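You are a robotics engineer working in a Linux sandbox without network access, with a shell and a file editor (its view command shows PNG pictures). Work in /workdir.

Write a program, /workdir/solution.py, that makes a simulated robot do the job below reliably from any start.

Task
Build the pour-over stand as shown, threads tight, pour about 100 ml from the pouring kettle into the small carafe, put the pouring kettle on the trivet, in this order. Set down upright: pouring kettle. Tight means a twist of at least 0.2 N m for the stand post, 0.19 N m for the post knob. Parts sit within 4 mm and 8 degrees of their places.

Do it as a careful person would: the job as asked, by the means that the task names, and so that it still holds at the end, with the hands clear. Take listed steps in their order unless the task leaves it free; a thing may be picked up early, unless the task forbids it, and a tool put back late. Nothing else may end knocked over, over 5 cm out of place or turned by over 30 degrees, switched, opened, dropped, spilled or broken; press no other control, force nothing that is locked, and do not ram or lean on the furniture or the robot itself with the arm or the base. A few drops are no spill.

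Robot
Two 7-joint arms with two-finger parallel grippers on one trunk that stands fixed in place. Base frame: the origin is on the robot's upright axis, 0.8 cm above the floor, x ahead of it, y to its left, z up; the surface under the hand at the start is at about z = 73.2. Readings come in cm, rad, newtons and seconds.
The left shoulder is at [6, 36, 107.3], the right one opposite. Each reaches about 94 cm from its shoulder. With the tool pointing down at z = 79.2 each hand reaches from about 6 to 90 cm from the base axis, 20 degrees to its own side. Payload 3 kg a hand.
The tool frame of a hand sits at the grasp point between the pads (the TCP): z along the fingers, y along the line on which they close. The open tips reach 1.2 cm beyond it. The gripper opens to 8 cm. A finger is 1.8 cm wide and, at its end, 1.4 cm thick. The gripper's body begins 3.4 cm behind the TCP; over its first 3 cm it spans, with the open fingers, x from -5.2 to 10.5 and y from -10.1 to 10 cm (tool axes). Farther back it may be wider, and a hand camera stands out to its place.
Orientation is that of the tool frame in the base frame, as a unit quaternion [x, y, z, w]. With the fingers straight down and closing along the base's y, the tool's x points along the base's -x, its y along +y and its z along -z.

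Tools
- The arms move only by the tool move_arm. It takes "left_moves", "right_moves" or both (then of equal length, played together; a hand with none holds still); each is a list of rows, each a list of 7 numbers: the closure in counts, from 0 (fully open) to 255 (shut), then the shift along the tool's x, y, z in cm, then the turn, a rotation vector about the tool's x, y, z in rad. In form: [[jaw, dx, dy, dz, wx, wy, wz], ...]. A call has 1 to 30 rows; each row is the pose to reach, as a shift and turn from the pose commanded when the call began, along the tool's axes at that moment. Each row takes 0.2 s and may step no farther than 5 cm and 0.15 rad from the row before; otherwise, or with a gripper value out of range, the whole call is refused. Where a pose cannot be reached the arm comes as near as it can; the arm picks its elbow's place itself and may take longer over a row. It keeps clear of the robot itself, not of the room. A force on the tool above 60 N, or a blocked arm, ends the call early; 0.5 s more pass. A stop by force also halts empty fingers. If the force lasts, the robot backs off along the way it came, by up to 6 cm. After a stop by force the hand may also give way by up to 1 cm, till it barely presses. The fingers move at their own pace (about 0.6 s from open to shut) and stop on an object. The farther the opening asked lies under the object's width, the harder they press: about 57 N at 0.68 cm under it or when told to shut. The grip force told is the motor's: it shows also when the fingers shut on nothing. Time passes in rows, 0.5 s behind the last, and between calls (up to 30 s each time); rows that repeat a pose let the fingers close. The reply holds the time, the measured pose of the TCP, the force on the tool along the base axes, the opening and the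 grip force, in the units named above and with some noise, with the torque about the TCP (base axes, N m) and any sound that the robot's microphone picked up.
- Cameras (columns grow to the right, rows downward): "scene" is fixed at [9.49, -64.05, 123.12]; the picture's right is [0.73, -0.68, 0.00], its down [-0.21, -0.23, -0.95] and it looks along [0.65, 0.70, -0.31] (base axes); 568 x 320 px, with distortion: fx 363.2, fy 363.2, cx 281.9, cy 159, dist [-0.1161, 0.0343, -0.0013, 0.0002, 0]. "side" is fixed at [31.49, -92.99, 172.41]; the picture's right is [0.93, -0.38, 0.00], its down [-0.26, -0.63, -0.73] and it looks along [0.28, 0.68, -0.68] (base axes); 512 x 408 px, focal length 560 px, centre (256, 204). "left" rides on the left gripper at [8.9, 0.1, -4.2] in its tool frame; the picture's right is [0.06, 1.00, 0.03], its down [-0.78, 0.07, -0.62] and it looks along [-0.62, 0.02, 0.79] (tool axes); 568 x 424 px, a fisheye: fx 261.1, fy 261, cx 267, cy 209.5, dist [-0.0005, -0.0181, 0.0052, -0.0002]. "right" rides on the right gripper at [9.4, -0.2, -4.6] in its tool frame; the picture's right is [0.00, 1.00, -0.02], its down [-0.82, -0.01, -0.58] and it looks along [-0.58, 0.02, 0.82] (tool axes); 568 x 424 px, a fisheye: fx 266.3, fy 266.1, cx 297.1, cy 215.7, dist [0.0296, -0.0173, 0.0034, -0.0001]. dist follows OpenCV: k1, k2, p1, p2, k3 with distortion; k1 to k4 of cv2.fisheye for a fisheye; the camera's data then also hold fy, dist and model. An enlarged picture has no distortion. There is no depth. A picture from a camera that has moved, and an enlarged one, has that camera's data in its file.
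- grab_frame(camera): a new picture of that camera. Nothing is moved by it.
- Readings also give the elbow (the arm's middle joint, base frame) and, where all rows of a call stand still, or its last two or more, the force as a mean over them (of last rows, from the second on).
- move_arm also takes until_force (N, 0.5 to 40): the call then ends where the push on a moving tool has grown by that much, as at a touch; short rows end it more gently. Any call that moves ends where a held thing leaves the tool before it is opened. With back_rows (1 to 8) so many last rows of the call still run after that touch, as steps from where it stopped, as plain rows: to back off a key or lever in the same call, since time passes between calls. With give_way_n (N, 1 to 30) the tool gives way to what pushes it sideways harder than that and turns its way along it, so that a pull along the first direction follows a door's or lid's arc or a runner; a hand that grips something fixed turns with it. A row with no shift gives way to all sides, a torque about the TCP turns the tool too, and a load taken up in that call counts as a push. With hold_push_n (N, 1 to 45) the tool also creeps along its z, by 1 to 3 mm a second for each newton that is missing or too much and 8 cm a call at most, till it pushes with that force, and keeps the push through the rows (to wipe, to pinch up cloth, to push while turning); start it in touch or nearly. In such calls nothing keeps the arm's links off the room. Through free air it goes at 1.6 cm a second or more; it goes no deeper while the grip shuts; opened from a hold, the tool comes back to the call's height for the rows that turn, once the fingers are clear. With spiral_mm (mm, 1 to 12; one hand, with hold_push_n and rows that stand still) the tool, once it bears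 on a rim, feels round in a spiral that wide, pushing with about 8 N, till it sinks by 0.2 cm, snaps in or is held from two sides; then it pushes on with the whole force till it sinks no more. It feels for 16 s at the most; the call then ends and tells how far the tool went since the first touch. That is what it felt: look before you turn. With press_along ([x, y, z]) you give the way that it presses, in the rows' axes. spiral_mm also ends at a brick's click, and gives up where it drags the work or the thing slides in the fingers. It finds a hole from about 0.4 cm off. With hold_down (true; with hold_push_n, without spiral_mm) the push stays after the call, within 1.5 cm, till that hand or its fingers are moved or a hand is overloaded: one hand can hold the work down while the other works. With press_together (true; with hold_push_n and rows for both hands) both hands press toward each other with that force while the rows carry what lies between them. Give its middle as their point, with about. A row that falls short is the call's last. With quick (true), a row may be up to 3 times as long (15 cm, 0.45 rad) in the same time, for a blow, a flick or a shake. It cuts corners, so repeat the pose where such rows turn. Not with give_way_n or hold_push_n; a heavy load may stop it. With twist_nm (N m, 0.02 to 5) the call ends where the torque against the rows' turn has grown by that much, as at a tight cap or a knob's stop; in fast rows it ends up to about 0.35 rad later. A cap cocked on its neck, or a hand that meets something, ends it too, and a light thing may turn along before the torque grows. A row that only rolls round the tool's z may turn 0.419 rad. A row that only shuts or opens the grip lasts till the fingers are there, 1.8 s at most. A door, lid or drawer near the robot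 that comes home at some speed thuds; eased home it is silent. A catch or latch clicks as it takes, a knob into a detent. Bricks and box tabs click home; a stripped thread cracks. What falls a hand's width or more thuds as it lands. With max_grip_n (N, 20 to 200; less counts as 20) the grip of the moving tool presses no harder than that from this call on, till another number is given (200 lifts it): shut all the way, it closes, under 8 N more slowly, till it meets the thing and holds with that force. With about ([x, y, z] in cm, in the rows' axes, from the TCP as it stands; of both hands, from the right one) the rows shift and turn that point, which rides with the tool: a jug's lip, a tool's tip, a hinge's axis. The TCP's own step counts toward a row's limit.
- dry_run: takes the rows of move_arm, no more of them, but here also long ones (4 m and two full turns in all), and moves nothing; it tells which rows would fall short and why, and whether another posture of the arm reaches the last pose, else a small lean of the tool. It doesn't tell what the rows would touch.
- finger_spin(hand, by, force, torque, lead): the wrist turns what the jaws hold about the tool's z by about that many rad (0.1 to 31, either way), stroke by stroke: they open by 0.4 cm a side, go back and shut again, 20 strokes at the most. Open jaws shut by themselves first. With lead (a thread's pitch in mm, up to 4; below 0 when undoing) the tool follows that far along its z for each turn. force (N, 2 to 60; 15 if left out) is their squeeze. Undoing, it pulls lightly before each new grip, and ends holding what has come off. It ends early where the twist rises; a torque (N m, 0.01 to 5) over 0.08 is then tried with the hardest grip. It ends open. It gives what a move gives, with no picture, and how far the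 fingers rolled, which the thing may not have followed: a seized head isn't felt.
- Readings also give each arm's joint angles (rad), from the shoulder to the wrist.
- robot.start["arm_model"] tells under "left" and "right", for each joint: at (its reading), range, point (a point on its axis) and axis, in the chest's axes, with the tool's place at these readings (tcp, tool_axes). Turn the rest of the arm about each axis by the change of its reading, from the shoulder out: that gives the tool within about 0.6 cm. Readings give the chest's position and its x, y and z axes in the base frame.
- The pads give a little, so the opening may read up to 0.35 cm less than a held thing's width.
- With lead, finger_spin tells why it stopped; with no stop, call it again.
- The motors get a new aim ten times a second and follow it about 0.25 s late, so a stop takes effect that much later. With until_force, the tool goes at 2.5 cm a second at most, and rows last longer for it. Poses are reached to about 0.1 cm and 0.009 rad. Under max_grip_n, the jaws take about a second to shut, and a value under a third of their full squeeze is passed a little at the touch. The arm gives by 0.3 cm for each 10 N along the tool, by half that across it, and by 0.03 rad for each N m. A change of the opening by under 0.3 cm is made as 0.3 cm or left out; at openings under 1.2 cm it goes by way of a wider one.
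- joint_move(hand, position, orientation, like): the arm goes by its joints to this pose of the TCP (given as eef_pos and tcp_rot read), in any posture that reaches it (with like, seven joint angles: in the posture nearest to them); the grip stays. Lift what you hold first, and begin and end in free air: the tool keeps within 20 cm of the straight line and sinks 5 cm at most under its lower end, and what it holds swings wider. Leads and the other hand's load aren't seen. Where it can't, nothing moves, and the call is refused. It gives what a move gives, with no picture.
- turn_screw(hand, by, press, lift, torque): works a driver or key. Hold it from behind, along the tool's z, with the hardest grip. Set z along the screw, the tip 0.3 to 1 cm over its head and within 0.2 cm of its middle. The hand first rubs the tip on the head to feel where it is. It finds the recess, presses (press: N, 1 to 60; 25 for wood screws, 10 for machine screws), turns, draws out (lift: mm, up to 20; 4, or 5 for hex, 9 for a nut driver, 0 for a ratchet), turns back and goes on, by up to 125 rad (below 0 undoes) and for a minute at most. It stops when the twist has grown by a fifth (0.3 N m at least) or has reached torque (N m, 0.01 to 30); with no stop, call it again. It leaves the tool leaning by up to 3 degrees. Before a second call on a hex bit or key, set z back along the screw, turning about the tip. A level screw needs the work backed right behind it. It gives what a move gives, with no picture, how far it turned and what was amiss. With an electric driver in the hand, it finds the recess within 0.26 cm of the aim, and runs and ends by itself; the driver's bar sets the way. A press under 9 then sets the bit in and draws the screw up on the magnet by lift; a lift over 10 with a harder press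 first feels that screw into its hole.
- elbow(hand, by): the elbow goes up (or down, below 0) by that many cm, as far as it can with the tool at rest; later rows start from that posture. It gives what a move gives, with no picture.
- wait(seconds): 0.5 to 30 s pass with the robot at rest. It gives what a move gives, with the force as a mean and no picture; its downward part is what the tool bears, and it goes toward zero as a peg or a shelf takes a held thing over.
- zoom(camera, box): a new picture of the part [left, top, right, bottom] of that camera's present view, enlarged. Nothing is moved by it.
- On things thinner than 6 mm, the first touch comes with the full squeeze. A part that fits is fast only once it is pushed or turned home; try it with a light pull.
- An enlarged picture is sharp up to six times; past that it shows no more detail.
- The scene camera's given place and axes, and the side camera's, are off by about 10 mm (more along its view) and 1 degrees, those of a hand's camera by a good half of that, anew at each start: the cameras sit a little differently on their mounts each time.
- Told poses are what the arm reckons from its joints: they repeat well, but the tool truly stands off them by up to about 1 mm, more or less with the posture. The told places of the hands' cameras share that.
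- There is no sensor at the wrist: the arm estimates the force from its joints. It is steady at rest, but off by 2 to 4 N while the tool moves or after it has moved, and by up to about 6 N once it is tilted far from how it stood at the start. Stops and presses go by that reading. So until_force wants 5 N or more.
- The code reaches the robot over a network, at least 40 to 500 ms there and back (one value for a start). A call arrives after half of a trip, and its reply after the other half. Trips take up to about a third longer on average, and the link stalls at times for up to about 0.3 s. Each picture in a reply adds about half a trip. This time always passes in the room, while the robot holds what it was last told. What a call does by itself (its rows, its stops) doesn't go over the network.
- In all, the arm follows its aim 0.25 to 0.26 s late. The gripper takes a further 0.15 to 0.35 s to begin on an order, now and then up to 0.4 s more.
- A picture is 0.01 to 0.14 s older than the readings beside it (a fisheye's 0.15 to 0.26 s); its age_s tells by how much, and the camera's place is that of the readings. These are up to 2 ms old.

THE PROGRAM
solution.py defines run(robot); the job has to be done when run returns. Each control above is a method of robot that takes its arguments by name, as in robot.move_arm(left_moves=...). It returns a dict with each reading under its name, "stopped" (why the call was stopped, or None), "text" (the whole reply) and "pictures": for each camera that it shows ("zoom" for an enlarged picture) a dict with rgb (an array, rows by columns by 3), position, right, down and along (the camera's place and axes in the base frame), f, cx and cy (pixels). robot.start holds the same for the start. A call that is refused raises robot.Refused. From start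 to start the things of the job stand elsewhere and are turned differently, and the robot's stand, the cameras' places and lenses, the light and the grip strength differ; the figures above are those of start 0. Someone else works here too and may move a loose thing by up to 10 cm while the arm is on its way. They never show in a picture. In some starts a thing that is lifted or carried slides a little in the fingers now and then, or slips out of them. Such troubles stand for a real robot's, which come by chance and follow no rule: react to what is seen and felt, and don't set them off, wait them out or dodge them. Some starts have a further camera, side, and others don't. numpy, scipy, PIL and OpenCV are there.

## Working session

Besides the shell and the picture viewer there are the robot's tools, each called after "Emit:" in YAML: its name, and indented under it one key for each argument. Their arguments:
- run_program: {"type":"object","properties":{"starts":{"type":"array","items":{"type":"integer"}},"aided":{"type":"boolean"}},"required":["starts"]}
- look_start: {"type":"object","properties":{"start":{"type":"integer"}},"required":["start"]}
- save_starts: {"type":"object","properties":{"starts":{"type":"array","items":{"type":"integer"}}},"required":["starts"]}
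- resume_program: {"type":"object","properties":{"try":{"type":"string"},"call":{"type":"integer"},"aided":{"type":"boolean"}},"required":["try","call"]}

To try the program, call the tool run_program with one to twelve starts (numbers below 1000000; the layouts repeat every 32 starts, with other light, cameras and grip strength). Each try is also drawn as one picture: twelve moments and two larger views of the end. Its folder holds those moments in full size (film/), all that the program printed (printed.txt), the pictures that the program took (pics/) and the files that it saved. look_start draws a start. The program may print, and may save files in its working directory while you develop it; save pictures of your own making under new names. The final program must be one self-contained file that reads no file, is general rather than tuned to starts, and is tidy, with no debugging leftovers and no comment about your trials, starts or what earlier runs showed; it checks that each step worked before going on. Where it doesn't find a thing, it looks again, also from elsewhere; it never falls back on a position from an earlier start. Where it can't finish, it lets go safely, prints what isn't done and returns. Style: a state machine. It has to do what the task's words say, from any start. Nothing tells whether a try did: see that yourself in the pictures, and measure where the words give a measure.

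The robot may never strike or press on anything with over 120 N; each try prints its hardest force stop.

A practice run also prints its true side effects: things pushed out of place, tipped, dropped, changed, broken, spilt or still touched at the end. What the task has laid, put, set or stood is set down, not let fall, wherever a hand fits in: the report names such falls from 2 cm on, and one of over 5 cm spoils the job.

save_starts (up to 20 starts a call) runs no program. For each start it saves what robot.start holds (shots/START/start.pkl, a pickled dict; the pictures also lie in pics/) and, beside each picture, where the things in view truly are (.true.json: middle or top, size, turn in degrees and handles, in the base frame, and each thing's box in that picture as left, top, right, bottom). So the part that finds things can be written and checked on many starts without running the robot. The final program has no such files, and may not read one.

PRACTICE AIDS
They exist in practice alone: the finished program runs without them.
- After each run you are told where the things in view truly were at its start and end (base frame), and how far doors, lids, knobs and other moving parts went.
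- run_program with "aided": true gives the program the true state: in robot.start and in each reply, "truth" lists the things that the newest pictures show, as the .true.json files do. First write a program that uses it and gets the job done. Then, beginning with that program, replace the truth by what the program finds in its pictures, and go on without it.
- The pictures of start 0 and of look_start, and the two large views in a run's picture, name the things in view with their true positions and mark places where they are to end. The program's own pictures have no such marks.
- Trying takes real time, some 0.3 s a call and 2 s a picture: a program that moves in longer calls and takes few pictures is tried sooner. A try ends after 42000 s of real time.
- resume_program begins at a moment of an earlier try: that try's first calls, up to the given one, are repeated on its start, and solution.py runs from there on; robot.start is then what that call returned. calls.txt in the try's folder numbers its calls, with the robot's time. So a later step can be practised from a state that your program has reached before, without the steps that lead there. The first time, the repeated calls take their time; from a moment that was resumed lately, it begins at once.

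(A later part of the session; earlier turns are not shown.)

```bash
cd /workdir && cat src/h_job.py
```

```text
from g_planner import *


# ---------------------------------------------------------------- the job

WANTED_ML, ML_PER_RAD, FIRST_TILT = 100.0, 660.0, 0.1
ROUGH_TABLE = 73.8
TIGHT_NM, SNUG_NM = 0.25, 0.38
MOST_TROUBLES = 7
STEPS = {"cork pad": "lay the cork pad in the base", "carafe": "stand the carafe on the pad",
         "post": "screw the post onto the base", "brass arm": "put the brass arm on the post",
         "knob": "screw the knob onto the post", "dripper": "set the dripper in the ring",
         "water": "pour 100 ml into the carafe", "kettle": "put the kettle on the trivet"}


State = Enum("State", "CALIBRATE SURVEY SEARCH PLAN PICK CARRY AIM SEAT SCREW POUR RELEASE CHECK RECOVER LET_GO PARK END")


class Job:
    """The state machine. Each state has a method of its name, which does its work and gives the next state."""

    def __init__(self, robot):
        self.robot, self.scene = robot, Scene()
        self.hands = [Hand(robot, "left"), Hand(robot, "right")]
        self.planner = Planner(self.scene, self.hands)
        self.state, self.todo, self.lost, self.troubles = State.CALIBRATE, list(STEPS), [], 0
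        self.name, self.hand, self.width = self.todo[0], self.hands[0], 8.0
        self.grasp = self.posture = self.stops = self.goal = None
        self.finger_pictures, self.empty, self.tilt, self.poured = [], None, FIRST_TILT, 0.0

    def run(self):
        while self.state is not State.END:
            self.state = self.advance()
        for step in self.todo:
            print("Not done:", STEPS[step])

    def advance(self):
        try:
            return getattr(self, self.state.name.lower())()
        except (Trouble, self.robot.Refused) as trouble:
            print(f"Trouble in {self.state.name}: {trouble}")
            self.troubles += 1
            self.lost += [name for name in getattr(trouble, "lost", ()) if name not in self.lost]
            if self.state in (State.LET_GO, State.PARK):
                return State(self.state.value + 1)
            return State.RECOVER if self.troubles <= MOST_TROUBLES else State.LET_GO

    @property
    def part(self):
        return PARTS[self.name]

    @property
    def opening(self):
        return min(self.width + self.part.play, 8)

    @property
    def helper(self):
        return self.planner.other(self.hand)

    # ------------------------------------------------------------ states

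    def calibrate(self):
        """Finds how the cameras sit on the hands, and the base, the table and the leaflet from above."""
        self.finger_pictures, pictures = [], []
        for hand in self.hands:
            if self.troubles:
                hand.glide([pose(6 * heading(2.4 * self.troubles)) @ hand.tool], 0.5)
            own = []
            for opening, sides in ((2, [0]), (8, [-5.3, 5.3])):
                hand.grip(opening)
                hand.stay(2)
                own += [hand.look(apply(hand.tool, [(1, y - 3.5, -3.6), (1, y + 3.5, -3.6), (1, y, 2.2)])) for y in sides]
            rough_mount(own)
            calibrate(own)
            self.finger_pictures += own
            pictures.append(hand.look())
        middle = np.r_[np.mean([place(hand.tool)[:2] for hand in self.hands], 0) + [10, 0], ROUGH_TABLE]
        self.scene.find_room(pictures, middle)
        self.troubles = 0
        return State.SURVEY

    def survey(self):
        """Looks at both sides of the base from two places each, and finds every thing of the job."""
        scene, pictures = self.scene, []
        for hand in self.hands:
            left = scene.poses["room"][:3, 1]
            target, eyes = place(scene.poses["base"]) + left * 14 * hand.outward, []
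            self.make_way(hand)
            for _ in range(2):
                self.travel(hand, *self.planner.viewpoint(hand, target, [48], [58, 72], eyes, scene.poses))
                pictures += [hand.look(apply(pose(target) @ all_round(8), [30, 0, 3])), hand.look(self.outline("base"))]
                eyes.append(pictures[-1].eye)
        for _ in range(2):
            base = max(scene.poses["base"] @ all_round(2), key=lambda at: scene.likeness("base", at, pictures[1::2], ()) or 0)
            scene.poses["base"] = calibrate(self.finger_pictures, scene.shapes["base"], base, pictures[1::2])
        scene.refit_room(pictures[::2])
        self.lost = scene.search(LOOSE, pictures[::2], place(scene.poses["base"]), 44)
        scene.note_clutter(pictures[::2])
        return State.SEARCH

    def search(self):
        """Looks for lost things from more and more places."""
        scene, pictures = self.scene, []
        if not self.lost:
            return State.PLAN
        free = [hand for hand in self.hands if not hand.held]
        for turn_ in range(6):
            target = place(scene.poses["base"]) + scene.poses["room"][:3, 1] * (-18 if self.lost[0] in LOOSE[:2] else 18)
            if self.lost[0] in scene.poses and turn_ < 4:
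                target = apply(scene.poses[self.lost[0]], scene.shapes[self.lost[0]].middle)
            hand = min(free, key=lambda hand: norm(hand.chain.points[0] - target))
            self.make_way(hand)
            hand.grip(8)
            eyes = [picture.eye for picture in pictures]
            self.travel(hand, *self.planner.viewpoint(hand, target, [40, 52], [45, 60, 75], eyes, scene.poses))
            pictures.append(hand.look(apply(pose(target) @ all_round(8), [22 + 3 * turn_, 0, 0])))
            if turn_:
                self.lost = scene.search(self.lost, pictures[-3:], target, 20 + 5 * turn_, 1.19 - 0.04 * turn_)
            if not self.lost:
                return State.PLAN
        raise Trouble(f"not found: {', '.join(self.lost)}")

    def plan(self):
        if not self.todo:
            return State.PARK
        if self.hand.held:
            return State.CARRY
        self.name = "kettle" if self.todo[0] == "water" else self.todo[0]
        if self.name in self.scene.built or (not self.part.thread and self.todo[0] != "water" and self.scene.is_seated(self.name)):
            return State.CHECK
        errand = self.planner.next_errand(self.name, self.todo[0] == "water")
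        self.name, self.hand, self.grasp, self.width, self.posture, self.stops = errand[1:]
        return State.PICK

    def pick(self):
        hand, name, part, scene = self.hand, self.name, self.part, self.scene
        self.make_way(hand)
        hand.grip(self.opening)
        self.travel(hand, scene.poses[name] @ self.grasp @ shift(z=-BACK_OFF), self.posture)
        self.check_surroundings(hand)
        self.measure([name], hand.look(self.outline(name)))
        tool, hand.way_out = scene.poses[name] @ self.grasp, hand.tool
        if hand.follow([tool @ shift(z=1.5 - BACK_OFF), tool], 0.12, until_force=8):
            raise Trouble(f"the hand met something on its way to the {name}", name)
        if part.thread and scene.is_seated(name):
            return State.SCREW
        hand.grip(0, part.grip)
        if self.dropped():
            raise Trouble(f"the fingers missed the {name}", name)
        astray = place(inverse(hand.tool) @ tool)
        hand.held, hand.hold = name, shift(y=-astray[1]) @ inverse(hand.tool) @ scene.poses.pop(name)
        hand.way_out = shift(z=LIFT) @ hand.tool
        self.withdraw(hand)
        return State.CARRY

    def carry(self):
        hand, name, pour = self.hand, self.name, self.todo[0] == "water" and self.stops is None
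        self.measure_hold()
        self.make_way(hand)
        goals = self.planner.goals(name, pour) if self.stops is None else self.stops
        grasp = inverse(hand.hold)
        if name == "kettle":
            cost, _, goal, way = self.planner.level_ways(hand, hand.q[None], (hand.tool @ hand.hold)[None], grasp[None], goals, pour)
            if not np.isfinite(cost):
                raise Trouble("no way was found to carry the kettle")
            hand.glide(way, 0.4)
            self.goal = goals[goal]
        else:
            cost, postures = self.planner.handle(hand, name, goals, grasp[None], self.stops is None)
            self.goal, posture = self.planner.cheapest(cost[0], postures[0], goals, f"set the {name} down")
            self.travel(hand, shift(z=rise_over(name) if self.stops is None else LIFT) @ self.goal @ grasp, posture)
        return State.POUR if pour else State.AIM

    def aim(self):
        """Brings the held thing to just over its place, by sight."""
        hand, name, part, scene = self.hand, self.name, self.part, self.scene
        self.measure_hold()
        self.check_surroundings(hand)
        if self.stops is None:
            parents = list(dict.fromkeys(["base"] * (name != "kettle") + [part.parent]))
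            on_parent = inverse(scene.poses[part.parent]) @ self.goal
            self.measure(parents, hand.look(self.outline(*parents)))
            self.goal = scene.poses[part.parent] @ on_parent
        if name == "post":
            self.goal = pose(heading(2.4 * self.troubles) * 0.11 * np.sqrt(self.troubles)) @ self.goal
        hand.way_out = hand.tool
        for height in (1.3, 1.1, 0.9):
            hand.glide([shift(z=part.entry + height) @ self.goal @ inverse(hand.hold)], 0.1)
            self.measure_hold()
            dev("aim", miss=self.off_goal()[:2])  # DEV
            if norm(self.off_goal()[:2]) < (0.06 if self.stops is None and name != "kettle" else 0.25):
                break
        return State.SEAT

    def seat(self):
        """Lowers the held thing till it bears, and feels for the hole if it stays high."""
        hand, name, part = self.hand, self.name, self.part
        into_hole = self.stops is None and name != "kettle"
        hand.follow([shift(z=-0.7 - self.off_goal()[2]) @ hand.tool], 0.035, until_force=6)
        if self.dropped() or abs(self.off_goal()[2]) > 0.45 * part.entry:
            self.measure_hold()
        high = self.off_goal()[2]
        dev("seat", high=high)  # DEV
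        if into_hole and (high > 0.45 * part.entry or name == "knob"):
            felt = hand.press_down(8, 3, spiral_mm=4)
            high = self.off_goal()[2] - 0.15 * ("sank" in (felt or ""))
            dev("spiral", high=high, found=felt)  # DEV
        if self.dropped() or not -0.6 < high < (0.55 * part.entry + 0.05 if into_hole else 0.6):
            if into_hole and part.thread:
                hand.follow([hand.tool @ turn(z=-0.5)], 0.5)  # frees a thread that may have caught
            raise Trouble(f"the {name} did not come to rest in its place")
        self.scene.poses[name] = self.goal
        return State.SCREW if into_hole and part.thread else State.RELEASE

    def screw(self):
        """Screws the post or the knob tight. For the knob, the other hand bars the brass arm from turning along."""
        hand, helper, name, scene = self.hand, self.helper, self.name, self.scene
        spot = place(self.pose_of(name)) + UP * self.part.grasps[0, 2, 3]
        on_axis = frame(spot, -UP, hand.tool[:3, 0])
        hand.held, hand.way_out, self.lost = None, on_axis @ shift(z=-BACK_OFF), ["base", name]
        far, angle = apart(hand.tool, on_axis)
        dev("axis", far=far, angle=angle)  # DEV
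        if far > 0.2 or angle > 0.035:
            hand.grip(self.opening)
            for height in (1.0, 0.0):
                hand.glide([shift(z=height) @ on_axis], 0.1)
        if name == "knob":
            tool, posture = self.planner.backstop(helper)
            helper.grip(0, 20)
            self.travel(helper, tool @ shift(z=-BACK_OFF), posture)
            helper.way_out, on_base = helper.tool, inverse(scene.poses["base"]) @ tool
            helper.glide([tool], 0.12)
        for spare in range(-round(2 * np.pi * self.part.thread / THREAD_LEAD / STROKE), 11):
            firm, spot = hand.stroke(spot, self.width, np.interp(spare, [4, 8], [SNUG_NM, TIGHT_NM]))
            if firm:
                dev("screw", spare=spare)  # DEV
                self.lost = []
                return State.RELEASE
            if name == "knob" and spare >= -1:
                self.measure(["base"], hand.look(self.outline("base")))
                helper.glide([scene.poses["base"] @ on_base], 0.12)
        raise Trouble(f"the {name} does not get tight")

    def release(self):
        hand = self.hand
        hand.grip(self.opening)
        hand.held, hand.way_out = None, hand.tool @ shift(z=-BACK_OFF)
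        if self.stops is None:
            self.scene.add_to_stand(self.name)
        self.withdraw(self.helper)
        self.withdraw(hand)
        return State.CHECK if self.stops is None else State.PLAN

    def check(self):
        """Sees that the thing sits in its place."""
        scene, name, hand = self.scene, self.name, self.hand
        if self.troubles:
            middle = apply(scene.poses[name], scene.shapes[name].middle)
            self.travel(hand, *self.planner.viewpoint(hand, middle, [28, 36], [45, 60], (), scene.built + [name]))
        picture, covers = hand.look(self.outline(name, self.part.parent)), self.covers(name)
        self.measure(["trivet" if name == "kettle" else "base"], picture)
        freedom = (0.1, 0.1, 0.03, 0.05, 0.05, 0.2) if name == "brass arm" else (1, 1, 0.05, 0.01, 0.01, 0.2 * (name == "kettle"))
        at = scene.poses[name] = fit(scene.shapes[name], scene.poses[name], [picture], freedom, covers, scene.poses[name])
        likeness = scene.likeness(name, at, [picture], covers) or 0
        dev("check", name=name, at=at, off=place(at) - place(scene.seat(name)), rot=np.degrees(rotvec(inverse(scene.seat(name)) @ at)), like=likeness)  # DEV
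        if name == "knob": dev("armyaw", rot=np.degrees(rotvec(inverse(scene.seat("brass arm")) @ fit(scene.shapes["brass arm"], scene.seat("brass arm"), [picture], (0.3, 0.3, 0.05, 0.01, 0.01, 0.2), self.covers("brass arm")))))  # DEV
        if not self.part.thread and (likeness < 0.8 or not scene.is_seated(name)):
            scene.built = [other for other in scene.built if other != name]
            raise Trouble(f"the {name} is not in its place", name)
        scene.add_to_stand(name)
        return self.step_done()

    def pour(self):
        """Tips the kettle bit by bit over the dripper while the other hand's camera watches the level in the carafe."""
        hand, helper, scene = self.hand, self.helper, self.scene
        helper.grip(8)
        self.travel(helper, *self.planner.level_view(helper, yaw_of(self.goal)))
        self.measure(["base"], helper.look(self.outline("base")))
        view, carafe = self.outline("cork pad", "carafe"), scene.poses["carafe"]
        self.empty = self.empty or (helper.look(view), carafe)
        hand.way_out, step = hand.tool, 0.0
        while self.poured < WANTED_ML - 4:
            self.tilt += step
            if self.tilt > MOST_TILT + 0.1:
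                raise Trouble("the kettle gives too little water")
            self.poured += step * ML_PER_RAD * (self.poured > 0)
            for again in range(4 if self.poured else 1):
                self.measure_hold()
                self.tip(self.tilt, 0.015 * (again > 0))
                hand.stay(10)
            volumes, merit = water_levels((helper.look(view), carafe), self.empty)
            likely = merit * (volumes > 10) * ramp(abs(volumes - self.poured), 60, 20)
            if likely.max() > 0.25:
                self.poured = volumes[likely.argmax()]
            elif merit.max() > 0.12 and not self.poured:
                self.poured = 12.0
            dev("pour", tilt=np.degrees(self.tilt), poured=self.poured, ml=volumes[likely.argmax()], likely=likely.max(), merit=merit.max())  # DEV
            step = np.clip(0.9 * (WANTED_ML - self.poured) / ML_PER_RAD, 0.008, 0.045)
        self.tip(0.0)
        hand.way_out = None
        return self.step_done()

    def recover(self):
        """Gets both hands into free air, and notes a thing that has left the fingers."""
        hand, scene = self.hand, self.scene
        if not scene.poses:
            return State.CALIBRATE
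        if hand.held and self.dropped():
            middle = apply(hand.tool @ hand.hold, scene.shapes[hand.held].middle)
            scene.poses[hand.held] = pose(np.r_[middle[:2], scene.table])
            self.lost, hand.held = list(dict.fromkeys([hand.held, *self.lost])), None
        if hand.held and self.troubles % 3 == 0 and len(places := scene.free_places(hand.held)):
            self.stops = places.reshape(-1, 4, 4)
        if not hand.held:
            hand.grip(self.opening)
            if self.posture is not None and self.troubles > bool(self.lost):
                self.planner.shunned.append((hand, self.posture))
        for each in (self.helper, hand):
            self.withdraw(each)
        return State.SEARCH if len(scene.poses) > 3 else State.SURVEY

    def let_go(self):
        """Gives up: puts a held thing down on a free place of the table, or else on what is under it."""
        hand, scene = self.hand, self.scene
        self.recover()
        if hand.held:
            self.stops = scene.free_places(hand.held).reshape(-1, 4, 4)
            with suppress(Trouble, self.robot.Refused):
                self.carry()
            hand.follow([shift(z=scene.table - 0.7 - (hand.tool @ hand.hold)[2, 3]) @ hand.tool], 0.08, until_force=6)
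            scene.poses[hand.held] = hand.tool @ hand.hold
            self.release()
        return State.PARK

    def park(self):
        for hand in (self.hand, self.helper) if self.scene.poses else ():
            self.make_way(hand)
        return State.END

    # ------------------------------------------------------------ what the states share

    def step_done(self):
        self.todo.pop(0)
        self.troubles, self.planner.shunned, self.stops = 0, [], None
        return State.PLAN

    def travel(self, hand, tool, posture):
        """Takes the hand through free air to the pose, in about this posture."""
        goal = hand.chain.track(posture[None], tool[None], 6)[0][0]
        route = self.planner.route(hand, goal)
        for a, b in zip(route, route[1:]):
            stops = np.linspace(a, b, int(abs(b - a)[:6].max() / 1.2) + 2)[1:]
            for q, at in zip(stops, hand.chain.forward(stops)[0]):
                hand.swing(q, at)
        hand.stay(1)

    def withdraw(self, hand):
        if hand.way_out is not None:
            way_out, hand.way_out = hand.way_out, None
            hand.glide([way_out], 0.2)

    def make_way(self, hand):
        """Parks the other arm at its side, unless it holds something."""
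        other = self.planner.other(hand)
        posture = np.array([0.55 * other.outward * other.chain.axes[0, 2], -0.5, 0, 1.8, 0, 1.7, np.clip(other.q[6], -2, 0.5)])
        if not other.held and abs(other.q - posture).max() > 0.25:
            self.travel(other, other.chain.forward(posture[None])[0][0], posture)

    def tip(self, tilt, leeway=0.0):
        """Turns the kettle about the tip of its spout to this tilt, unless it is within the leeway of it."""
        hand = self.hand
        now = -np.arcsin((hand.tool @ hand.hold)[2, 0])
        if abs(tilt - now) > leeway:
            tilts = np.linspace(now, tilt, int(abs(tilt - now) / 0.1) + 2)[1:]
            hand.glide([self.planner.pouring(yaw_of(self.goal), each) @ inverse(hand.hold) for each in tilts], 0.2)

    def pose_of(self, name):
        return self.hand.tool @ self.hand.hold if name == self.hand.held else self.scene.poses[name]

    def outline(self, *names):
        """Points round these things, for a picture to take in."""
        points = np.concatenate([apply(self.pose_of(name), self.scene.shapes[name].hull) for name in names])
        return (points + 1.2 * np.r_[np.eye(3), -np.eye(3)][:, None]).reshape(-1, 3)

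    def covers(self, name):
        """What may hide a thing."""
        held = self.hand.held
        return self.scene.solids(name) + ([(self.scene.shapes[held], self.pose_of(held))] if held not in (None, name) else [])

    def measure(self, names, picture):
        """Sets the poses of resting things by a picture from close by."""
        for name in names:
            at = self.scene.refit(name, self.scene.poses[name], [picture], self.covers(name))
            likeness = self.scene.likeness(name, at, [picture], self.covers(name))
            dev("measure", name=name, at=at, by=place(at) - place(self.scene.poses[name]), like=likeness)  # DEV
            if likeness is not None and likeness < 1.0 - 0.04 * self.troubles - 0.2 * (name in self.scene.built[1:]):
                raise Trouble(f"the {name} is not where it was", "base" if name in self.scene.built else name)
            self.scene.move(name, at)

    def check_surroundings(self, hand):
        """Makes sure that the loose things in view still stand where they were seen."""
        scene, picture = self.scene, hand.look()
        for name in LOOSE:
            if name in scene.poses and name not in scene.built:
                seen = in_sight(picture, apply(scene.poses[name], scene.shapes[name].hull), self.covers(name))
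                if seen.mean() > 0.7:
                    at = scene.refit(name, scene.poses[name], [picture], self.covers(name), (0.5, 0.25))
                    likeness = scene.likeness(name, at, [picture], self.covers(name))
                    if (likeness or 2) < 1.1: dev("around", name=name, like=likeness)  # DEV
                    if likeness is not None and likeness < 0.8:
                        raise Trouble(f"the {name} has been moved", name)

    def dropped(self):
        return abs(self.hand.gap - self.width) > GAP_LEEWAY

    def off_goal(self):
        return place(self.hand.tool @ self.hand.hold) - place(self.goal)

    def measure_hold(self):
        """Sees that the thing is still in the fingers, and how it sits there now."""
        hand, shape = self.hand, self.scene.shapes[self.name]
        if self.dropped():
            raise Trouble(f"the {self.name} has left the fingers")
        picture, at = hand.look(self.outline(self.name)), hand.tool @ hand.hold
        starts = [at, *shift(z=[-0.35, -0.7, -1.1, 0.4]) @ at, *hand.tool @ turn(y=[-0.25, -0.1, 0.1, 0.25]) @ hand.hold,
                  *hand.tool @ shift(x=[-0.5, 0.5]) @ hand.hold]
        poses = [fit(shape, start, [picture], (0.1, 0.03, 0.2, 0.01, 0.04, 0.03), (), picture.tool, (0.3, 0.15, 0.08))
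                 for start in starts]
        merit = [(self.scene.likeness(self.name, each, [picture], ()) or 0) * (1 - 0.03 * min(np.sqrt(k), 3))
                 for k, each in enumerate(poses)]
        at = poses[np.argmax(merit)]  # DEV
        change = inverse(picture.tool) @ at @ inverse(hand.hold)  # DEV
        dev("hold", name=self.name, at=at, by=place(change), rot=np.degrees(rotvec(change)), like=max(merit), k=int(np.argmax(merit)))  # DEV
        hand.hold = inverse(picture.tool) @ poses[np.argmax(merit)]


def run(robot):
    Job(robot).run()
```

Emit:
resume_program:
  try: "043_start3"
  call: 415
  aided: true

```text
start 3: the program ran to its end; ended at 906 s after 77 calls; force stops 0; side effects: po kettle is still touched; picture: runs/044_start3/film.png
truly, at the start (base frame, cm): cork pad middle [64.7, 41.9, 75.6], turned 124.0 degrees; small carafe middle [67.3, 27.8, 81.0], turned 48.0 degrees; brass arm middle [61.8, 12.7, 75.9], turned -87.0 degrees; cone dripper middle [74.9, 44.2, 78.4], turned -90.0 degrees; stand post middle [52.1, 42.1, 76.2], turned 61.0 degrees; post knob middle [54.9, 34.0, 75.8], turned -155.0 degrees; pouring kettle middle [79.1, -12.0, 80.0], turned 114.0 degrees; trivet top [63.7, -2.0, 75.6], turned -179.0 degrees
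truly, at the end (base frame, cm): cork pad middle [74.3, 12.3, 77.0], turned 107.0 degrees; small carafe middle [74.5, 12.4, 83.5], turned 30.0 degrees; brass arm middle [73.7, 16.1, 92.4], turned -76.0 degrees; cone dripper middle [74.6, 12.3, 93.7], turned -168.0 degrees; stand post middle [72.3, 21.3, 85.6], turned -116.0 degrees; post knob middle [72.3, 21.3, 94.3], turned 137.0 degrees; pouring kettle middle [79.6, 21.5, 101.6], turned 60.0 degrees; trivet top [63.7, -2.0, 75.6], turned -179.0 degrees; trivet middle [63.7, -2.0, 75.3], turned -89.0 degrees; pour-over stand leaflet middle [102.2, 17.7, 88.1], turned -82.0 degrees; sample box inner wall middle [77.8, -25.8, 75.0], turned to -0.0 degrees (shut 90.0, open 0.0); sample box wall top middle [78.2, -28.7, 75.0], turned to -0.0 degrees (shut 90.0, open 0.0); stand base middle [73.7, 15.4, 76.4], turned -77.0 degrees; sample box front wall middle [78.6, -31.7, 75.0], turned to -0.0 degrees (shut 90.0, open 0.0); sample box right front ear middle [67.9, -33.3, 75.0], turned to -0.0 degrees (shut 90.0, open 0.0); sample tin middle [94.5, -24.2, 75.9], turned -128.0 degrees
truly, parts that move: sample box inner wall turns from 90 (shut) to 0 (open) degrees: -0 at the start, -0 to -0 on the way, -0 at the end; sample box wall top turns from 90 (shut) to 0 (open) degrees: -0 at the start, -0 to -0 on the way, -0 at the end; sample box front wall turns from 90 (shut) to 0 (open) degrees: -0 at the start, -0 to -0 on the way, -0 at the end; sample box left front ear turns from 90 (shut) to 0 (open) degrees: -0 at the start, -0 to -0 on the way, -0 at the end; sample box right front ear turns from 90 (shut) to 0 (open) degrees: -0 at the start, -0 to -0 on the way, -0 at the end; sample box right side turns from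 90 (shut) to 0 (open) degrees: -0 at the start, -0 to -0 on the way, -0 at the end; sample box right back ear turns from 90 (shut) to 0 (open) degrees: 0 at the start, 0 to 0 on the way, 0 at the end
poured 0 cpu 2
```

```bash
cd /workdir && cat src/e_kinematics.py
```

```text
from d_vision import *


# ---------------------------------------------------------------- the robot

STRETCHED, GAP_LEEWAY, STROKE, SCREW_PUSH = 0.6, 0.35, 4.0, 16.0


def filled(low, high, radius, margin=0.0):
    """Balls (x, y, z, radius) that fill a box."""
    ticks = [np.linspace(a + radius, b - radius, int((b - a - 2 * radius) / (1.3 * radius) + 1.9)) for a, b in zip(low, high)]
    return np.stack(np.meshgrid(*ticks, radius + margin), -1).reshape(-1, 4)


FINGER = np.concatenate([filled((-0.9, 0, -0.9), (0.9, 1.43, 1.2), 0.5), filled((-1.05, 1.0, -3.4), (1.05, 2.55, -1.0), 0.75)])
PALM = np.concatenate([filled((-3.1, -10.2, -10.8), (3.1, 10.2, -3.4), 1.9, 0.5),
                       filled((-5.2, -1.6, -8.1), (-2.0, 1.6, -4.4), 1.6, 0.6),
                       filled((3.0, -1.6, -8.6), (11.8, 1.6, -3.5), 1.6, 0.6)])
HAND_BULK = np.array([(0, 0, -26, 5.5), (0, 0, -20, 5.5), (0, 0, -14, 5.5), (0, 0, -7, 5), (0, -6, -7, 4.7), (0, 6, -7, 4.7),
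                      (9, 0, -6, 2.9), (0, 0, -1, 2.5)])
FOREARM = np.array([(38, 0, 9), (30, 0, 6.5), (23, 0, 6.5), (16, 5, 6), (8, 8, 5.3), (0, 8, 5.5), (8, 0, 5), (0, 0, 6)])


def hand_balls(gap):
    """Balls that fill the fingers and then the palm, in the tool's frame."""
    finger = FINGER + [0, gap / 2, 0, 0]
    return np.concatenate([finger, finger * [1, -1, 1, 1], PALM])


class Chain:
    """One arm's joints, from the robot's arm model. Works on many postures at once."""

    def __init__(self, start, side):
        model = start["arm_model"][side]
        chest = pose(start["chest position"], np.transpose(start["chest axes"]))
        self.home = np.array(model["at"])
        self.low, self.high = np.transpose(model["range"])
        self.points = apply(chest, model["point"])
        self.axes = unit(model["axis"]) @ chest[:3, :3].T
        self.tool = chest @ frame(model["tcp"], model["tool_axes"][2], model["tool_axes"][0])
        self.forearm = FOREARM[:, :2] * [1, -1] * np.sign((self.points[3] - self.points[4]) @ self.axes[4])
        self.cross = np.array([np.cross(np.eye(3), axis) for axis in self.axes])

    def forward(self, q):
        """The tool's pose, and a point on each joint's axis with that axis."""
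        rotation, offset = np.tile(np.eye(3), (len(q), 1, 1)), np.zeros((len(q), 3))
        points, axes = np.empty((2, len(q), 7, 3))
        for j, cross in enumerate(self.cross):
            angle = (q[:, j] - self.home[j])[:, None, None]
            points[:, j], axes[:, j] = rotation @ self.points[j] + offset, rotation @ self.axes[j]
            rotation = rotation @ (np.eye(3) + np.sin(angle) * cross + (1 - np.cos(angle)) * (cross @ cross))
            offset = points[:, j] - rotation @ self.points[j]
        return pose(offset, rotation) @ self.tool, points, axes

    def bulk(self, q):
        """Middles and radii of coarse balls round the forearm and then the hand."""
        tools, points, axes = self.forward(q)
        forearm = points[:, 4:5] + self.forearm @ axes[:, 4:6]
        return np.concatenate([forearm, apply(tools, HAND_BULK[:, :3])], 1), np.r_[FOREARM[:, 2], HAND_BULK[:, 3]]

    def step(self, q, goals, damping=1e-4, drift=None):
        """The least joint motion toward the goals (as the robot's own solver takes it), and the error before it."""
        tools, points, axes = self.forward(q)
        error = np.concatenate([(place(goals) - place(tools)) / 100, rotvec(goals @ inverse(tools))], -1)[..., None]
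        across = np.concatenate([np.cross(axes, place(tools)[:, None] - points) / 100, axes], -1)
        jacobian = np.swapaxes(across, 1, 2)
        drift = np.zeros(q.shape + (1,)) if drift is None else drift[..., None]
        change = (across @ np.linalg.solve(jacobian @ across + damping * np.eye(6), error - jacobian @ drift) + drift)[..., 0]
        return change * np.minimum(1, 0.5 / (norm(change)[:, None] + 1e-9)), norm(error[:, :3, 0]) * 100 + norm(error[:, 3:, 0]) * 10

    def slack(self, q):
        """How far each posture is from a joint's end or from a stretched arm."""
        return np.minimum(np.minimum(q - self.low, self.high - q).min(-1), q[..., 3] - STRETCHED)

    def track(self, q, goals, rounds=4):
        """The postures after short straight moves to the goals, and their slack (below 0 if they don't arrive)."""
        for _ in range(rounds):
            change, miss = self.step(q, goals)
            q = q + change
        return q, np.where(miss < 0.3, self.slack(q), -1)

    def solve(self, goals, rounds=24):
        """Several postures for each goal that keep off the joints' ends, and their slack."""
        seeds = np.array([(0, 0.2, 0, 1.8, 0, 1.2, 0.7), (0, 0.2, 0, 1.8, 0, 1.2, -2.2), (0.3, 0.4, 0, 1.9, -1.7, 1.0, 0.7),
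                          (0.3, 0.4, 0, 1.9, -1.7, 1.0, -2.2), (-0.3, 0.4, 0, 1.9, 1.7, 1.0, 0.7), (-0.3, 0.4, 0, 1.9, 1.7, 1.0, -2.2)])
        q, goals = np.tile(seeds, (len(goals), 1)), np.repeat(goals, len(seeds), 0)
        away = place(goals) - self.points[0]
        q[:, 0] += self.axes[0, 2] * np.arctan2(away[:, 1], away[:, 0])
        low = np.where(np.arange(7) == 3, STRETCHED, self.low)
        for _ in range(rounds):
            drift = np.maximum(self.low + 0.7 - q, 0) - np.maximum(q - self.high + 0.7, 0)
            drift[:, 2] -= 0.2 * q[:, 2]
            q = np.clip(q + self.step(q, goals, 2e-3, 0.5 * drift)[0], low, self.high)
        q, slack = self.track(q, goals, 3)
        return q.reshape(-1, len(seeds), 7), slack.reshape(-1, len(seeds))


class Trouble(Exception):
    """A step did not work out; lost names the things that have to be looked for anew."""

    def __init__(self, message, *lost):
        super().__init__(message)
        self.lost = lost


class Hand:
    """One arm of the robot with its gripper and camera, and what it holds."""

    def __init__(self, robot, side):
        self.robot, self.side, self.chain = robot, side, Chain(robot.start, side)
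        self.outward = np.sign(self.chain.points[0, 1])
        self.held = self.hold = self.way_out = None
        self.note(robot.start)
        self.camera = Camera(robot.start["pictures"][side], self.tool)
        self.jaw = 0

    def note(self, reply):
        """Takes in the readings of a reply, and gives the reason why its call was stopped."""
        self.reply = reply
        self.tool = pose(self.reading("eef_pos"), Rotation.from_quat(self.reading("tcp_rot")).as_matrix())
        self.q, self.gap = np.array(self.reading("joint angles")), self.reading("finger_gap")
        return reply.get("stopped")

    def reading(self, name):
        return self.reply[f"{self.side}_{name}"]

    def play(self, steps, **options):
        rows = [[self.jaw, *row] for row in np.c_[place(steps), rotvec(steps)].tolist()]
        return self.note(self.robot.move_arm(**{f"{self.side}_moves": rows}, **options))

    def stay(self, rows, **options):
        return self.play(shift(np.zeros(rows)), **options)

    def grip(self, opening, force=200):
        self.jaw = round(255 * (1 - opening / 8))
        self.stay(1, max_grip_n=force)

    def follow(self, waypoints, pace, **options):
        """Goes smoothly through the poses, at that share of the top speed. Gives the reason for a stop."""
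        way = np.array([self.tool, *waypoints])
        far, angle = apart(way[:-1], way[1:])
        marks = np.r_[0, np.cumsum(np.maximum(far / 5, angle / 0.15) / pace + 1e-6)]
        calls = int(marks[-1] / 17) + 1
        rows = int(marks[-1] / calls * np.pi / 2) + 1
        eased = (1 - np.cos(np.pi * np.minimum(np.arange(1, rows + 3) / rows, 1))) / 2
        start = way[0]
        for call in range(calls):
            index = np.interp((call + eased) / calls * marks[-1], marks, np.arange(len(way)))
            i = np.minimum(index.astype(int), len(way) - 2)
            poses = blend(way[i], way[i + 1], (index - i)[:, None])
            if stopped := self.play(inverse(start) @ poses, **options):
                return stopped
            start = poses[-1]
        return None

    def glide(self, waypoints, pace, **options):
        """Follows the poses through free air, and makes sure of arriving."""
        stopped = self.follow(waypoints, pace, **options)
        far, angle = apart(self.tool, waypoints[-1])
        if stopped or far > 1.2 or angle > 0.06:
            raise Trouble(f"the {self.side} hand did not arrive: {stopped or 'out of reach'}")

    def swing(self, q, tool):
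        """Goes by the joints to the tool's pose, in this posture."""
        orientation = Rotation.from_matrix(tool[:3, :3]).as_quat()
        if stopped := self.note(self.robot.joint_move(hand=self.side, position=place(tool).tolist(),
                                                      orientation=orientation.tolist(), like=q.tolist())):
            raise Trouble(f"the {self.side} hand did not arrive: {stopped}")

    def roll(self, angle, step, lift=0.0, **options):
        """Draws back by the lift and turns about the tool's z, by at most that step in each row."""
        return self.play(shift(z=-lift) @ turn(z=np.r_[0, np.linspace(0, angle, int(abs(angle) / step) + 2)]), **options)

    def wound(self):
        """How far the wrist has come in a stroke that lies in the middle of its range."""
        chain = self.chain
        return np.sign(chain.axes[6] @ chain.tool[:3, 2]) * (self.q[6] - (chain.low[6] + chain.high[6]) / 2) + STROKE / 2

    def stroke(self, spot, width, torque):
        """Turns the thing at this spot clockwise by one stroke, with a push that keeps the base from turning along.
        Tells whether it withstood the torque four times running, and where the spot is now."""
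        self.grip(0)
        if abs(self.gap - width) > GAP_LEEWAY:
            raise Trouble("the fingers missed the thing to be screwed")
        before, top = self.wound(), self.tool[2, 3]
        firm = all("torque" in (self.roll(angle, step, hold_push_n=SCREW_PUSH, twist_nm=torque) or "")
                   for angle, step in [(np.clip(STROKE - before, 0.1, STROKE), 0.16), (0.3, 0.03), (0.15, 0.02), (0.15, 0.02)])
        spot = spot - UP * np.clip(top - self.tool[2, 3], 0, (self.wound() - before) * THREAD_LEAD / (2 * np.pi))
        dev("stroke", turned=self.wound() - before, dz=top - self.tool[2, 3], firm=firm, off=place(self.tool) - spot, force=self.reading("force"), gap=self.gap)  # DEV
        self.grip(width + 1.4)
        self.roll(0 if firm else -self.wound(), 0.4, 0.08 * SCREW_PUSH)  # the push has left the arm's aim below the hand
        self.glide([frame(spot, -UP, self.tool[:3, 0])], 0.2)
        return firm, spot

    def press_down(self, force, rows, **options):
        return self.stay(rows, hold_push_n=force, press_along=(-self.tool[2, :3]).tolist(), **options)

    def look(self, points=None):
        """A picture enlarged round the points, or the camera's whole view."""
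        box = None if points is None else self.camera.box(self.tool, points)
        if box is None:
            return Picture(self.robot.grab_frame(camera=self.side)["pictures"][self.side], self.camera, self.gap)
        return Picture(self.robot.zoom(camera=self.side, box=box)["pictures"]["zoom"], self.camera, self.gap)
```

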